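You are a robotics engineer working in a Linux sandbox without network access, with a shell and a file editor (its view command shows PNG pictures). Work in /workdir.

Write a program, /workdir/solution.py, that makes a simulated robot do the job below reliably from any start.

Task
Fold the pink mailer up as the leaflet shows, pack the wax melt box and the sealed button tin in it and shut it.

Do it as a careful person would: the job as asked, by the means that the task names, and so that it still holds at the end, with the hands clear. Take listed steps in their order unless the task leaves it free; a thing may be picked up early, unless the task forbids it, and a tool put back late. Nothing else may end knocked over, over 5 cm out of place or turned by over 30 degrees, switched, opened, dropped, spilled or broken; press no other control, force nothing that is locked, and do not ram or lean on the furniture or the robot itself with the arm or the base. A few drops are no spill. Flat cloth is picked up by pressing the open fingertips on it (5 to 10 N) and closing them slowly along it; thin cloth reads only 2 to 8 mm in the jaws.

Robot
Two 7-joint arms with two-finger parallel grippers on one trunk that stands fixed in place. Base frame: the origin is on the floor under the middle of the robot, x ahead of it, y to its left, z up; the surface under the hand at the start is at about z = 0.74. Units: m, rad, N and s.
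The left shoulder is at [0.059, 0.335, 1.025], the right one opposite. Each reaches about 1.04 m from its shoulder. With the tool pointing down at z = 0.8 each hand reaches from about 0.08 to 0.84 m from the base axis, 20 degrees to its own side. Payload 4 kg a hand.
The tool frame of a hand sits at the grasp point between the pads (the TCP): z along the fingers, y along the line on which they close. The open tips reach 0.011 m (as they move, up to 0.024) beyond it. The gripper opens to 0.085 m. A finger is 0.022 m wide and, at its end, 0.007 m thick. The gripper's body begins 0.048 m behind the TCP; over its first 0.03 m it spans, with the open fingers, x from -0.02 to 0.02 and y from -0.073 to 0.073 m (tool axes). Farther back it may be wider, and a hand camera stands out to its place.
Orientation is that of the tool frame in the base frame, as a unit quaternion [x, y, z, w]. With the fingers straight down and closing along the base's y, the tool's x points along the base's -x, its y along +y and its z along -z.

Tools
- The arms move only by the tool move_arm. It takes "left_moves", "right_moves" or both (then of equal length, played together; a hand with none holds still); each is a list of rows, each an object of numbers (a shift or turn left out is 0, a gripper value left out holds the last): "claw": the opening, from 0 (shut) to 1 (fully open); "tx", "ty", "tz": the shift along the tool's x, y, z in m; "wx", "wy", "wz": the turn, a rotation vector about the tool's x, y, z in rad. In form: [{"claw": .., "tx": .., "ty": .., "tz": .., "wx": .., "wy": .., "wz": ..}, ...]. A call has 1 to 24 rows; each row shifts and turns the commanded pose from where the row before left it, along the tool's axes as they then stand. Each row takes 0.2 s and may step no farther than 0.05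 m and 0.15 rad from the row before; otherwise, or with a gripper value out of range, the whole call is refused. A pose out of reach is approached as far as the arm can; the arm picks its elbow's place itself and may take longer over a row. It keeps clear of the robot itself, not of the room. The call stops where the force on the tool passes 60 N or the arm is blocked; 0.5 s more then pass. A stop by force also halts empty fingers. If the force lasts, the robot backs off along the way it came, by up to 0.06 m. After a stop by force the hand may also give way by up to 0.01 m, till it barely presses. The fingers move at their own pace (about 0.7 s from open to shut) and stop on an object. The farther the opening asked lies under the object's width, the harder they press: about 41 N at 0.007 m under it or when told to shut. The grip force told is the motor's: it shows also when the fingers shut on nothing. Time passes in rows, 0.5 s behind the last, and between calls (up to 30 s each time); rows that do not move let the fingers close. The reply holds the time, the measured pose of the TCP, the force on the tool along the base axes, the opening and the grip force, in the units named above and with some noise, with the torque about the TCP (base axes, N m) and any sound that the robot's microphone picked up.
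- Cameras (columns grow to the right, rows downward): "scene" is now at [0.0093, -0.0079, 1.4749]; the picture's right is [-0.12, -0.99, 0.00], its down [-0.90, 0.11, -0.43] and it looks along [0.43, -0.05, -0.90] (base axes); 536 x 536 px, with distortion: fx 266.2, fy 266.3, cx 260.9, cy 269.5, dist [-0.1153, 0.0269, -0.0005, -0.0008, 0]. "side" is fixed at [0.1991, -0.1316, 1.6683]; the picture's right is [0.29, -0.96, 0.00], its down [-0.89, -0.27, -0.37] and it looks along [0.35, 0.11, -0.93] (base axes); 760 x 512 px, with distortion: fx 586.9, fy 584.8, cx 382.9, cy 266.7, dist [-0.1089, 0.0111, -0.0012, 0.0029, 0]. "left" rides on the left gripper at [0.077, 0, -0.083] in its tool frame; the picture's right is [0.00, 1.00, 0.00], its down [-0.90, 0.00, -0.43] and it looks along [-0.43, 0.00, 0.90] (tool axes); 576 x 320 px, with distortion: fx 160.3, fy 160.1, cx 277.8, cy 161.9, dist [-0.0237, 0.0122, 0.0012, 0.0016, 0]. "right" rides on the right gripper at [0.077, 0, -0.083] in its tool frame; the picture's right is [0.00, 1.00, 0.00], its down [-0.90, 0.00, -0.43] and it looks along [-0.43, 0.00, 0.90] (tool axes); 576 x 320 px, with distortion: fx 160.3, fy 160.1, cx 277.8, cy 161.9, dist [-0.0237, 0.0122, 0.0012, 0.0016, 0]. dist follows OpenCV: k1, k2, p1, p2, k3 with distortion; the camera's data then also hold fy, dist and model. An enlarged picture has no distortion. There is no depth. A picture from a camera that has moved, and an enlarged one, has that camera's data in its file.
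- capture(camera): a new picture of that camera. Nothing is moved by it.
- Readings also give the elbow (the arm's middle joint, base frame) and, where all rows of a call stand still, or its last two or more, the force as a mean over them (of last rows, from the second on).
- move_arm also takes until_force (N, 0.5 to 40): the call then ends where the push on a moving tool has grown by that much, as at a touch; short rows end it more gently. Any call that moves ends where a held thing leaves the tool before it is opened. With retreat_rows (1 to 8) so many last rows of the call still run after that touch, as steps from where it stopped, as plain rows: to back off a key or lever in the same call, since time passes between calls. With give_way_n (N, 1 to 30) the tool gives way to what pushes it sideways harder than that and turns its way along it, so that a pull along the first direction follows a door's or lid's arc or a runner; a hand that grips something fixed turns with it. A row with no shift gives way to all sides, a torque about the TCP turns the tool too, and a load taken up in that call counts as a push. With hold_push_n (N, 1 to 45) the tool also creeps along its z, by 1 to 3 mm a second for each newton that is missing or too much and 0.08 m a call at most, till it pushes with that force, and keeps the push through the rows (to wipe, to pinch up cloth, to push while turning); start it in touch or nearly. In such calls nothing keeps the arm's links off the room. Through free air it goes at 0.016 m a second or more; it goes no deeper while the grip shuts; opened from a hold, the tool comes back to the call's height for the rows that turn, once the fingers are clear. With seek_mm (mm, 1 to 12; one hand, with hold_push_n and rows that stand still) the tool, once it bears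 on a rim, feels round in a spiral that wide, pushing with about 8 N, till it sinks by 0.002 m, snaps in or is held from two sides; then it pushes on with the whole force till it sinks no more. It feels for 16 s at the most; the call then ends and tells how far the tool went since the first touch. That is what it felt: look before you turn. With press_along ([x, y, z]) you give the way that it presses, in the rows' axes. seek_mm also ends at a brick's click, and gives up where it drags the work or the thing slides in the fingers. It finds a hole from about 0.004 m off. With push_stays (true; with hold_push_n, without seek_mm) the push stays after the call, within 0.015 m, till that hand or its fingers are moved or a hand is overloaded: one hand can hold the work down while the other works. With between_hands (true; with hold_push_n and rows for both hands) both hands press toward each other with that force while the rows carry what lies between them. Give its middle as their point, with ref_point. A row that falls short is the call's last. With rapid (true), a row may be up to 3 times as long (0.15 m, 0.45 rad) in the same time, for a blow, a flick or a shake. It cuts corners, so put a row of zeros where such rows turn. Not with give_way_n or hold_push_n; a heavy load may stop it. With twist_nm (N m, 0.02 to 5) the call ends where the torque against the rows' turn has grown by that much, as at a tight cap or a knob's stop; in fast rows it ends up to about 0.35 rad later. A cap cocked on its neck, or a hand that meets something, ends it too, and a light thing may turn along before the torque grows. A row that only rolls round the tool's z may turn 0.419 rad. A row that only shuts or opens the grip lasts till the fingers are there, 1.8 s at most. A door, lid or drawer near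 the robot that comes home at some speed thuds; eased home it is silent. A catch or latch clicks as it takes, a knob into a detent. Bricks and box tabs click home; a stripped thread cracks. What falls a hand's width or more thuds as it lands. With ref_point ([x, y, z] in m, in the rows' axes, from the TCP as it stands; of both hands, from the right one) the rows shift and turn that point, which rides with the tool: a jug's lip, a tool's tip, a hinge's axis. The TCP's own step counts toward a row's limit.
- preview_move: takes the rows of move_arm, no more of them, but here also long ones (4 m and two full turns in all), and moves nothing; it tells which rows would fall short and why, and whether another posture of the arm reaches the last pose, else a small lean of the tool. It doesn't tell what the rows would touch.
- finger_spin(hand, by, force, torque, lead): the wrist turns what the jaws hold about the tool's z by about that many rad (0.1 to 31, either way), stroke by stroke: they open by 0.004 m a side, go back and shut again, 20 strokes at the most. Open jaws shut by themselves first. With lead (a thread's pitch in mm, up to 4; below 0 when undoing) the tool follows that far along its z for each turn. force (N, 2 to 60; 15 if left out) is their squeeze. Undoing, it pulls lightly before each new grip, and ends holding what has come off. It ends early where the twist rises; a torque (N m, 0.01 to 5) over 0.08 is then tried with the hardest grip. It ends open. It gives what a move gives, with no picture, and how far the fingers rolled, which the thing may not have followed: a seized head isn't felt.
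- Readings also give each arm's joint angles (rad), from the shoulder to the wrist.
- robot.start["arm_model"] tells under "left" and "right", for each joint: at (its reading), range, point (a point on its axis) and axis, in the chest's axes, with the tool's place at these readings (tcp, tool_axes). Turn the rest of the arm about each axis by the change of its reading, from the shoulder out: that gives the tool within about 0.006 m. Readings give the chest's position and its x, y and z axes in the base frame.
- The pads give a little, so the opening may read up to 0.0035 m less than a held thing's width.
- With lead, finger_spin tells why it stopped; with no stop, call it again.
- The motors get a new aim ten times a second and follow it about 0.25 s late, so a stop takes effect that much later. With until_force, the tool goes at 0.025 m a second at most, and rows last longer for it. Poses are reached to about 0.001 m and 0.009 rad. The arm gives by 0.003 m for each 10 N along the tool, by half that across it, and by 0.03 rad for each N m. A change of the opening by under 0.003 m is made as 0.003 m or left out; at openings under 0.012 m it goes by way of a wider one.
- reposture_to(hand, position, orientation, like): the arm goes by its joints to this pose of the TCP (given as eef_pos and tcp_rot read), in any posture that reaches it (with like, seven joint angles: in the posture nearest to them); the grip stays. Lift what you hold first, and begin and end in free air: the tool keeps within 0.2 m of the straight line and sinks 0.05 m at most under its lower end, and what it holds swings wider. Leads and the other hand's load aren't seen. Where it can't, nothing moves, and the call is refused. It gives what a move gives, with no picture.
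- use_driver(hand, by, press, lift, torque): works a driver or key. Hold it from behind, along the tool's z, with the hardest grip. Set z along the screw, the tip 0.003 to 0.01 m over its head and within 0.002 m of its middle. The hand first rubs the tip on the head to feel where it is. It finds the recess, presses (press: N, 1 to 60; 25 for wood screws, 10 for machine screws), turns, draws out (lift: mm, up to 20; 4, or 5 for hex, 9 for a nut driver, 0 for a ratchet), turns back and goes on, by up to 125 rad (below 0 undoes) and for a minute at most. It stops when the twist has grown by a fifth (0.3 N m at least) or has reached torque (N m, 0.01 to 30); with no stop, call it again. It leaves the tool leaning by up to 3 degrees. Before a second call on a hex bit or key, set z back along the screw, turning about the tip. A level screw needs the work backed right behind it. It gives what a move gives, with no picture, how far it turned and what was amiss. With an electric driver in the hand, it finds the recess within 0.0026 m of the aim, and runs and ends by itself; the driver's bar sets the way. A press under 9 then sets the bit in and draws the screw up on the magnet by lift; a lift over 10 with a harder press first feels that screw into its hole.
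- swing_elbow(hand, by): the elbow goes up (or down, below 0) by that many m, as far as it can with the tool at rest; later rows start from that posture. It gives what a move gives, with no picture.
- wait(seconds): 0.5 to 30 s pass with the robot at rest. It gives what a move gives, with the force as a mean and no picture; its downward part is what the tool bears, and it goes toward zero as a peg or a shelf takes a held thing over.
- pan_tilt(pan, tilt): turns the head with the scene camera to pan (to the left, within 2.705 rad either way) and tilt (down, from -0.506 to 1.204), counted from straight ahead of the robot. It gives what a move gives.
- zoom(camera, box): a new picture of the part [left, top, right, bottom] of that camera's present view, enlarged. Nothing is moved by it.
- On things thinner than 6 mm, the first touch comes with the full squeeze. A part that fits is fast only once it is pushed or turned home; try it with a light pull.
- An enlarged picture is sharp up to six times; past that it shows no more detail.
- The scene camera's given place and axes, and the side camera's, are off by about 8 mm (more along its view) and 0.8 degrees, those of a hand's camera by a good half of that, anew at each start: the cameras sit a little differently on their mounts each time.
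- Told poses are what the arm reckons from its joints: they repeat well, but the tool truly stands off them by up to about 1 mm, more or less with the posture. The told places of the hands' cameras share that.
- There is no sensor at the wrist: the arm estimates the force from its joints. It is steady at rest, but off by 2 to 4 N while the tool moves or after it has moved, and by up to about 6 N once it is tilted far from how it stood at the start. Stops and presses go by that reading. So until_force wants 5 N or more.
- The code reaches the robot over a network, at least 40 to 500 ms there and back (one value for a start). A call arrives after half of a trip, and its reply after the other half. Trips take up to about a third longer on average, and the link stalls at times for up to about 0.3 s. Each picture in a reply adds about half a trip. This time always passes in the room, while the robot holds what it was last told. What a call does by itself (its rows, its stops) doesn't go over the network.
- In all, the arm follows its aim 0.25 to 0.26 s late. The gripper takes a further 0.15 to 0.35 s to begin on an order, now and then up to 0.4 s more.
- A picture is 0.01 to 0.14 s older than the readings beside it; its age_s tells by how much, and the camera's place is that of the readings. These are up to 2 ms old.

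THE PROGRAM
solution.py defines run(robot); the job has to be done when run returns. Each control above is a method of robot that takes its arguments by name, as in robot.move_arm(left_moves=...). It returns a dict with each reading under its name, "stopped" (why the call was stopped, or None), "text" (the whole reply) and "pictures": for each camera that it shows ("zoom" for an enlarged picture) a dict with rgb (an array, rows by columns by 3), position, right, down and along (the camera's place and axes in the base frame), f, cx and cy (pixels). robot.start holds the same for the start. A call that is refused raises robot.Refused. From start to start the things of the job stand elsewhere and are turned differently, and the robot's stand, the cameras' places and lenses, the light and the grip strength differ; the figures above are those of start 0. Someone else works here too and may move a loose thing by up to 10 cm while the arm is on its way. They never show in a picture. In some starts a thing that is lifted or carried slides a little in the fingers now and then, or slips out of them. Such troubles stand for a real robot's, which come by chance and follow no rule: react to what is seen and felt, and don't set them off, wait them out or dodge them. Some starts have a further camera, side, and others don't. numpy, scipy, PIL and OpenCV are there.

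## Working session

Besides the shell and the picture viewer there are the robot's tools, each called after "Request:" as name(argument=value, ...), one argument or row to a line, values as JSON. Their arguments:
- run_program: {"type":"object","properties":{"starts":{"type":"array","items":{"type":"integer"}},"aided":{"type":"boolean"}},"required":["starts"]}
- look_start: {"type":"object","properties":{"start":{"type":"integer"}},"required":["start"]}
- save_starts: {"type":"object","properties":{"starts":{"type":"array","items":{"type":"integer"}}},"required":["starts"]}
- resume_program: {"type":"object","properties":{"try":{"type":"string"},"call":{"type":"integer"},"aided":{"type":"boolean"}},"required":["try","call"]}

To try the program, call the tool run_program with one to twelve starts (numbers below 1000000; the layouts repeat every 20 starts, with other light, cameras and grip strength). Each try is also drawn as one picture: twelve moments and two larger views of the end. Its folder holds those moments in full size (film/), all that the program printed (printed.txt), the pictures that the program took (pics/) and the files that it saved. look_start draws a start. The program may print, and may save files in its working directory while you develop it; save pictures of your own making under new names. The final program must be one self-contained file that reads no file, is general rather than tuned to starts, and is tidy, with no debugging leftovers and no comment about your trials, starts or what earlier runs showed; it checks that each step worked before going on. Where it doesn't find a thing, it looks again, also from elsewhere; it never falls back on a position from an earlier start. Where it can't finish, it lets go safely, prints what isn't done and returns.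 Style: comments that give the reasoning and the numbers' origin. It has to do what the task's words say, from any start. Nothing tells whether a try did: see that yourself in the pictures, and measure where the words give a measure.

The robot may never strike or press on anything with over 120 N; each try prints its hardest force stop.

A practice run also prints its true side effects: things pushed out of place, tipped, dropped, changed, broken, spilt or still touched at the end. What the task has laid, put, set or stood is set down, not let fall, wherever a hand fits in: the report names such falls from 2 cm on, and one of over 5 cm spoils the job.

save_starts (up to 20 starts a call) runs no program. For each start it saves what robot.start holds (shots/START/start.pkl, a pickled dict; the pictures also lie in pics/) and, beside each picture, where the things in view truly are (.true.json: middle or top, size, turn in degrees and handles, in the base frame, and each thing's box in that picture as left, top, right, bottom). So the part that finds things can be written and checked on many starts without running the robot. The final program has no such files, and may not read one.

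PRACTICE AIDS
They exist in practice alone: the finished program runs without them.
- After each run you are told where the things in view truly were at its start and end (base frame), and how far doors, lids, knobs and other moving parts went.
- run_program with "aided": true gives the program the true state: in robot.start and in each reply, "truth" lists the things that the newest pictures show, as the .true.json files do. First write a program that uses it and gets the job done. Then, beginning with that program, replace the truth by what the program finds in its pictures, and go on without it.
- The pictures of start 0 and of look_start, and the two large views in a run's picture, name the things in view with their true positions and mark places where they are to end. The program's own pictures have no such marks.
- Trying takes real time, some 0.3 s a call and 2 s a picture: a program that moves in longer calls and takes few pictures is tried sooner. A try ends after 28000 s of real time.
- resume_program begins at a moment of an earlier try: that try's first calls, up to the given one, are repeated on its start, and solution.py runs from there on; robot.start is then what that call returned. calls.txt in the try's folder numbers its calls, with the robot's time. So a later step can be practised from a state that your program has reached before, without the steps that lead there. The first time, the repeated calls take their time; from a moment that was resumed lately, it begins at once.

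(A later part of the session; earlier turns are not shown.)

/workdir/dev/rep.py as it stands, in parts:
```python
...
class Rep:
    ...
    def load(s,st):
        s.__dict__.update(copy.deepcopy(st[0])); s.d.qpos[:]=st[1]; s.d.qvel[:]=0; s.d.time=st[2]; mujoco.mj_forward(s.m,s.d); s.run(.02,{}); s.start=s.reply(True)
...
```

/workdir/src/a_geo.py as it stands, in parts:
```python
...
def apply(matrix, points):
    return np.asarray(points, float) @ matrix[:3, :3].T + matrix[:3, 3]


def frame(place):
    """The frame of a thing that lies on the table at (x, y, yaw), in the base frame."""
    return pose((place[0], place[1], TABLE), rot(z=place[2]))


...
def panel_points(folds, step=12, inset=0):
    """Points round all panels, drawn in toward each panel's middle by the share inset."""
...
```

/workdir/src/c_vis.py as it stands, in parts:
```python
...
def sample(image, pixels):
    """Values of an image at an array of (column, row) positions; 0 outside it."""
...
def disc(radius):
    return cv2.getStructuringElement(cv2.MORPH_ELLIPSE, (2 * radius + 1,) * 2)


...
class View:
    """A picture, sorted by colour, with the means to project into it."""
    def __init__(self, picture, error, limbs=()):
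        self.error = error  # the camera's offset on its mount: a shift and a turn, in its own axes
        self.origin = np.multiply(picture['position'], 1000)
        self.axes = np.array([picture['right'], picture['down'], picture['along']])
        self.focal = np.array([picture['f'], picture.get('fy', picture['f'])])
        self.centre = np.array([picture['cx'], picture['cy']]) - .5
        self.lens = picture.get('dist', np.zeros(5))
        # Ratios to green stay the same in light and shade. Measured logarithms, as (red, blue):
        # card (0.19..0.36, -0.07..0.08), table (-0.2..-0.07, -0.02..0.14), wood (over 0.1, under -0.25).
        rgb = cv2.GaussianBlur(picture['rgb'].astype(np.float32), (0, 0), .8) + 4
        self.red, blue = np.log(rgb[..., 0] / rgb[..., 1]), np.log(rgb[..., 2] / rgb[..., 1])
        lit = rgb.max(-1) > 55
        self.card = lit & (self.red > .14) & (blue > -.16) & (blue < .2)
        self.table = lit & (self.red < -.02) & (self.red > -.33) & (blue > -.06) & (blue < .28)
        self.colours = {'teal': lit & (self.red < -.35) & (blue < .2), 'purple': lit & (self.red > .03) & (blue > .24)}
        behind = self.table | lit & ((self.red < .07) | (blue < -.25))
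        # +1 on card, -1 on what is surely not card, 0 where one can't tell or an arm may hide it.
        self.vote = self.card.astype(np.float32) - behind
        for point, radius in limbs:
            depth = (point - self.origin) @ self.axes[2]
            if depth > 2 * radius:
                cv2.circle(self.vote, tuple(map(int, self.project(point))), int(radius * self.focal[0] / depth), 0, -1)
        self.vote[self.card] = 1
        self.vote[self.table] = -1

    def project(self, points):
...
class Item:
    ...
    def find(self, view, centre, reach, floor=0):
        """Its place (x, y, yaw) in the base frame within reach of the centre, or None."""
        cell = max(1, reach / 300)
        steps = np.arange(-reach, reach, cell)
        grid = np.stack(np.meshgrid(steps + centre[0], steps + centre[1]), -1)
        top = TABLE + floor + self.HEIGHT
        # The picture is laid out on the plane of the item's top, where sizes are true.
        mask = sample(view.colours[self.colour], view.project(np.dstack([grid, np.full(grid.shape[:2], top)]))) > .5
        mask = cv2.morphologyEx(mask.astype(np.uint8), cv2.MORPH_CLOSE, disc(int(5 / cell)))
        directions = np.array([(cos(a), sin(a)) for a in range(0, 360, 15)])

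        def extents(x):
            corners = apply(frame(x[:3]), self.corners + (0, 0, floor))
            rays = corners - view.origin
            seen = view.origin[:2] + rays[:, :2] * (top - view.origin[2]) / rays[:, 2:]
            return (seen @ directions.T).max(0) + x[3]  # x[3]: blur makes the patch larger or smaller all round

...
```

View /workdir/dev/v.png

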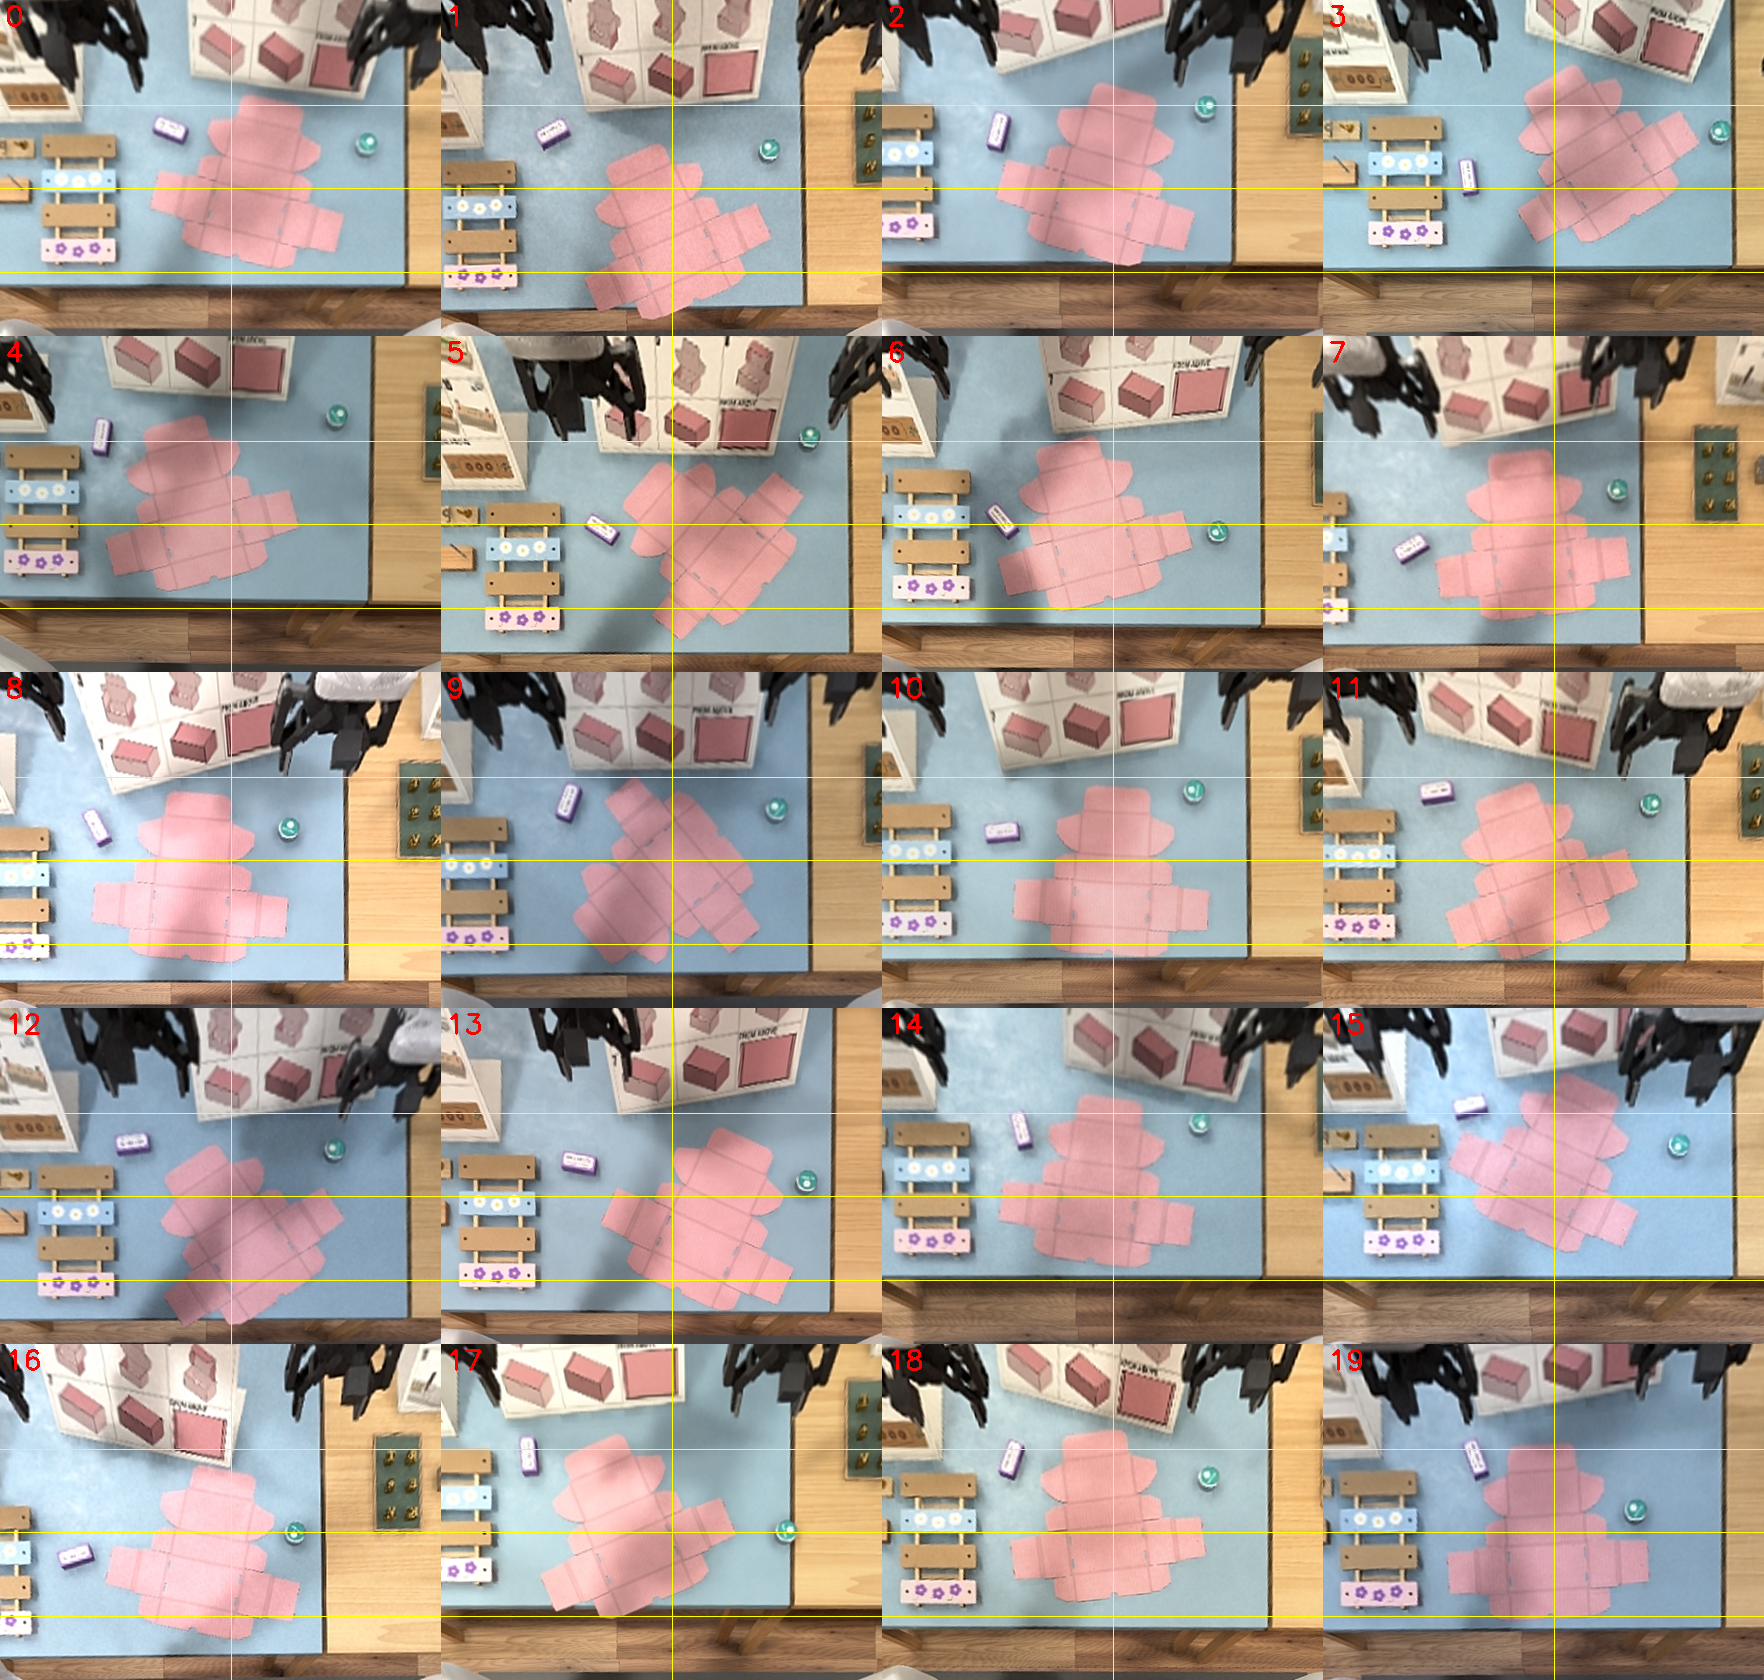

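```bash
cd /workdir && rm dev/v.png; cat > dev/v5.py <<'E'
import pickle
for f in('a_geo','b_arms','c_vis'): exec(open(f'src/{f}.py').read())
np.set_printoptions(precision=2,suppress=True,linewidth=200)
rows=[]
for s in(4,16):
    D=pickle.load(open(f'runs/033_start{s}/data.pkl','rb')); hv=[d for d in D if d[0].startswith('hover')]; ims=[]
    for tag,cam,r in [D[1],hv[0],hv[1]]:
        pic=list(r['pictures'].values())[0]; v=View(pic,np.zeros(6)); t=[t for t in r['truth'] if t['name']=='wax melt box'] or t; c=np.array(t[0]['centre'])*1000; uv=v.project(c); k=int(max(12,70*v.focal[0]/np.linalg.norm(c-v.origin)))
        for im in(pic['rgb'],np.dstack([v.colours['purple'],v.card,v.table]).astype(np.uint8)*255): ims.append(cv2.resize(cv2.getRectSubPix(im,(2*k,2*k),tuple(map(float,uv))),(160,160),interpolation=cv2.INTER_NEAREST))
        a=ims[-2].reshape(-1,3).astype(float)+4; u=np.log(a[:,0]/a[:,1]); w=np.log(a[:,2]/a[:,1]); m=(u+w)>np.percentile(u+w,96); print(s,tag,np.median(a[m],0),np.median(u[m]).round(2),np.median(w[m]).round(2),'table',np.median(a,0))
    rows.append(np.hstack(ims))
cv2.imwrite('dev/v.png',np.vstack(rows)[:,:,::-1])
E
python3 dev/v5.py
```

```text
4 zoom [78. 62. 97.] 0.24 0.44 table [155. 176. 186.]
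4 hover130 [143. 114. 151.] 0.22 0.29 table [144. 154. 163.]
4 hover45 [119.  91. 134.] 0.26 0.37 table [151. 165. 172.]
16 zoom [ 92.  73. 119.] 0.23 0.47 table [190. 214. 232.]
16 hover130 [206. 169. 230.] 0.2 0.31 table [195. 220. 235.]
16 hover45 [187. 148. 211.] 0.23 0.36 table [169. 185. 200.]
```

View /workdir/dev/v.png

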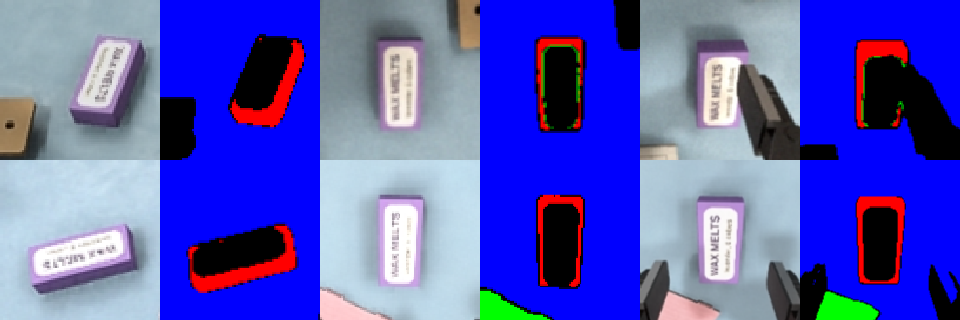

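```bash
cd /workdir && cat > dev/v6.py <<'E'
import pickle,glob,json
for f in('a_geo','b_arms','c_vis'): exec(open(f'src/{f}.py').read())
np.set_printoptions(precision=2,suppress=True,linewidth=200)
R={c:[] for c in('scene','hand')}
for s in range(40):
    st=pickle.load(open(f'shots/{s}/start.pkl','rb')); th={}
    for f in glob.glob(f'shots/{s}/pics/*.true.json'):
        for t in json.load(open(f))['things']: th[t['name']]=t
    m=th['pink mailer']; F=frame([m['centre'][0]*1000,m['centre'][1]*1000,m['yaw']])
    for c in('scene','left','right'):
        pic=st['pictures'][c]; v=View(pic,np.zeros(6)); a=pic['rgb'].astype('f4')+4
        def col(P):
            uv=v.project(apply(F,P)); x=np.stack([sample(a[...,i],uv) for i in range(3)],-1); x=x[x.max(1)>70]
            return np.r_[np.median(np.log(x[:,[0,2]]/x[:,1:2]),0),np.percentile(x.max(1),90)] if len(x)>8 else np.full(3,np.nan)
        ring=np.array([(k*x,y,0) for k in(-1,1) for x in(170,185,200,215) for y in(85,100,115,130,145)])
        R['scene' if c=='scene' else 'hand'].append(np.r_[col(panel_points({},20,.5)),col(ring)])
for c,r in R.items():
    r=np.array(r); r=np.c_[r,r[:,:2]-r[:,3:5]]; print(c,'card u v max | table u v max | diff'); print(np.nanpercentile(r,[0,3,50,97,100],axis=0))
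E
python3 dev/v6.py
```

```text
scene card u v max | table u v max | diff
[[  0.18  -0.06 213.93  -0.19  -0.01 170.6    0.25  -0.06]
 [  0.21  -0.04 219.66  -0.18   0.01 179.24   0.33  -0.06]
 [  0.3    0.01 252.36  -0.12   0.05 215.27   0.43  -0.05]
 [  0.34   0.08 259.    -0.07   0.13 256.18   0.46  -0.04]
 [  0.36   0.09 259.    -0.07   0.14 258.04   0.46  -0.04]]
hand card u v max | table u v max | diff
[[  0.09  -0.07 196.03  -0.21  -0.02 129.46   0.18  -0.06]
 [  0.25  -0.05 211.72  -0.2    0.   161.51   0.36  -0.06]
 [  0.31   0.01 243.36  -0.13   0.06 209.24   0.44  -0.05]
 [  0.35   0.06 259.    -0.07   0.11 244.96   0.47  -0.05]
 [  0.36   0.07 259.    -0.07   0.13 253.28   0.47  -0.04]]
```

```bash
cd /workdir && python3 - <<'E'
s=open('src/c_vis.py').read()
a=s.index("        # Ratios to green stay"); b=s.index("        # +1 on card")
s=s[:a]+'''        # Ratios to green stay the same in light and shade. Measured logarithms, as (red, blue): table
        # (-0.125, 0.055), card (0.31, 0), wax box (0.22, 0.35), tin (under -0.4, 0), wood (over 0.1, under -0.25).
        rgb = cv2.GaussianBlur(picture['rgb'].astype(np.float32), (0, 0), .8) + 4
        red, blue = np.log(rgb[..., 0] / rgb[..., 1]), np.log(rgb[..., 2] / rgb[..., 1])
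        lit, glaring = rgb.max(-1) > 55, rgb.max(-1) > 252
        # A camera's colour cast, up to 0.08, is read off the table.
        bluish = lit & ~glaring & (np.abs(red + .125) < .09) & (np.abs(blue - .055) < .1) & (blue - red > .1)
        if bluish.mean() > .02:
            red -= (np.median(red[bluish]) + .125) * ~glaring
            blue -= (np.median(blue[bluish]) - .055) * ~glaring
        self.red = red
        self.card = lit & (red > np.where(glaring, .08, .14)) & (np.abs(blue) < .14)
        self.table = lit & (red < -.05) & (red > -.28) & (blue > -.03) & (blue < .2)
        self.colours = {'teal': lit & (red < -.33) & (blue < .2), 'purple': lit & (red > .03) & (blue > .15)}
        behind = self.table | lit & ((red < .04) | (blue < -.25))
'''+s[b:]
s=s.replace("cv2.MORPH_CLOSE, disc(int(5 / cell)))","cv2.MORPH_CLOSE, disc(int(9 / cell)))")
open('src/c_vis.py','w').write(s)
E
python3 dev/v4.py
```

```text
3 0.87 [-1.  -0.6  0.1] n1380 t0.3,2.1 wax [ -0.6  -2.4 178.6] sea [-0.1  1.1 75.7]
   [-1.9 -0.4 -0.2]   [-1.8 -0.9 -0. ]   [-1.6 -0.6  0.3]   [-1.6 -0.7  0.6]   [-0.4  0.1 -0. ]   [-0.7 -0.2 -0. ]   [-0.9 -0.  -0. ]   [-1.7  0.2  0. ]
   room 312 -416 [440.   0. -90.]
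4 0.83 [-0.1  0.5 -0.1] n1410 t0.6,4.5 wax [ 1.2 -1.8 -1. ] sea [ -4.3   1.  236.7]
   [ 0.6 -0.3  0.3]   [-1.9 -1.9 -0.5]   [ 0.8 -1.   0.2]   [ 0.1 -1.1 -0.4]   [-0.5  1.1 -0. ]   [-1.3  1.8 -0. ]   [-0.4  1.1  0. ]   [-0.9  1.3 -0. ]
   room 312 -316 [440.   0. -90.]
9 1.00 [-0.3  1.8 -0.6] n1224 t0.3,4.6 wax [ 2.1 -2.9 -1.4] sea [ -2.6   0.4 209.7]
   [ 0.4 -0.4 -0.5]   [ 0.6  0.1 -0.7]   [ 0.1 -0.2 -0.9]   [-0.1 -0.4 -1.1]   [-3.1  0.8  0. ]   [-3.4  1.1 -0. ]   [-2.9  1.2  0. ]   [-3.4  0.7  0. ]
   room 216 -320 [395.   0. -90.]
12 1.00 [ 1.3  1.6 -0.7] n1229 t0.3,2.8 wax [ 4.1 -0.2  1.7] sea [-1.3  1.1 76.1]
   [ 0.6  0.6 -0.1]   [1.2 1.4 0.1]   [-0.3  1.5  0.2]   [-0.1  1.4  0.1]   [-0.7  2.1 -0. ]   [-0.7  2.6  0. ]   [ 0.2  2.6 -0. ]   [-0.4  3.  -0. ]
   room 220 -412 [400.   0. -90.]
16 0.92 [ 0.9  0.8 -0.4] n1303 t0.4,3.2 wax [ 1.5 -2.2  1. ] sea [ 0.7  0.7 48.8]
   [-0.5 -1.2 -0.2]   [-1.2 -0.6 -0.1]   [-1.1 -0.9  0.9]   [-1.5 -1.2  0.5]   [0.8 1.4 0. ]   [0.8 1.2 0. ]   [ 1.5  2.  -0. ]   [1.2 1.8 0. ]
   room 220 -220 [385.   0. -90.]
18 0.99 [ 1.  -1.   0.7] n1350 t0.3,3.4 wax [ -1.1  -0.1 179.6] sea [  2.5   1.8 131. ]
   [ 1.5 -2.8  0.7]   [ 0.8 -2.6  0.2]   [-0.9 -2.5  0.5]   [ 0.  -2.7  0.2]   [ 3.   1.6 -0. ]   [ 2.4  1.5 -0. ]   [ 3.  1. -0.]   [ 2.8  1.4 -0. ]
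   room 264 -364 [440.   0. -90.]
```

View /workdir/dev/v.png

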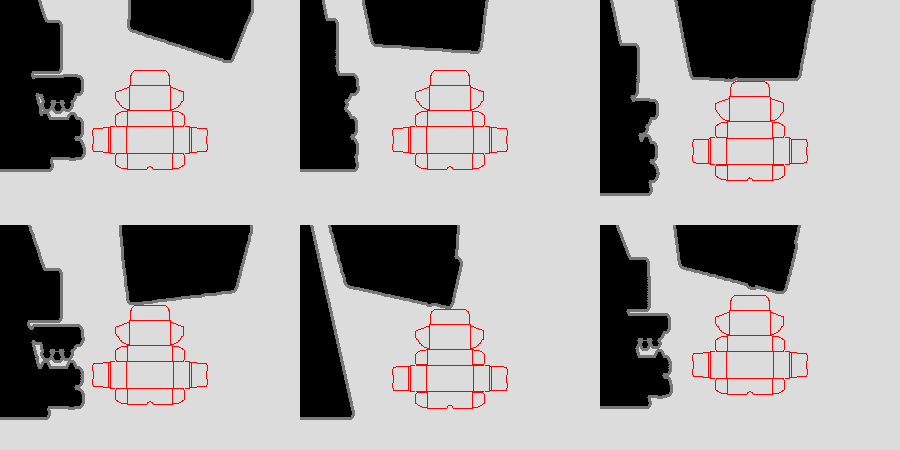

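```bash
cd /workdir && cat > dev/v5.py <<'E'
import pickle
for f in('a_geo','b_arms','c_vis'): exec(open(f'src/{f}.py').read())
D=pickle.load(open(f'runs/033_start9/data.pkl','rb')); pic=D[1][2]['pictures']['zoom']; v=View(pic,np.zeros(6)); im=pic['rgb'].copy()
for x in(650,700,750): cv2.polylines(im,[v.project(np.array([[x,-300,740],[x,300,740.]])).astype(np.int32)],False,(255,255,0))
cv2.imwrite('dev/v.png',np.hstack([im,np.dstack([v.colours['purple'],v.card,v.table]).astype(np.uint8)*255])[60:440,:,::-1])
E
python3 dev/v5.py
```

```text
(no output)
```

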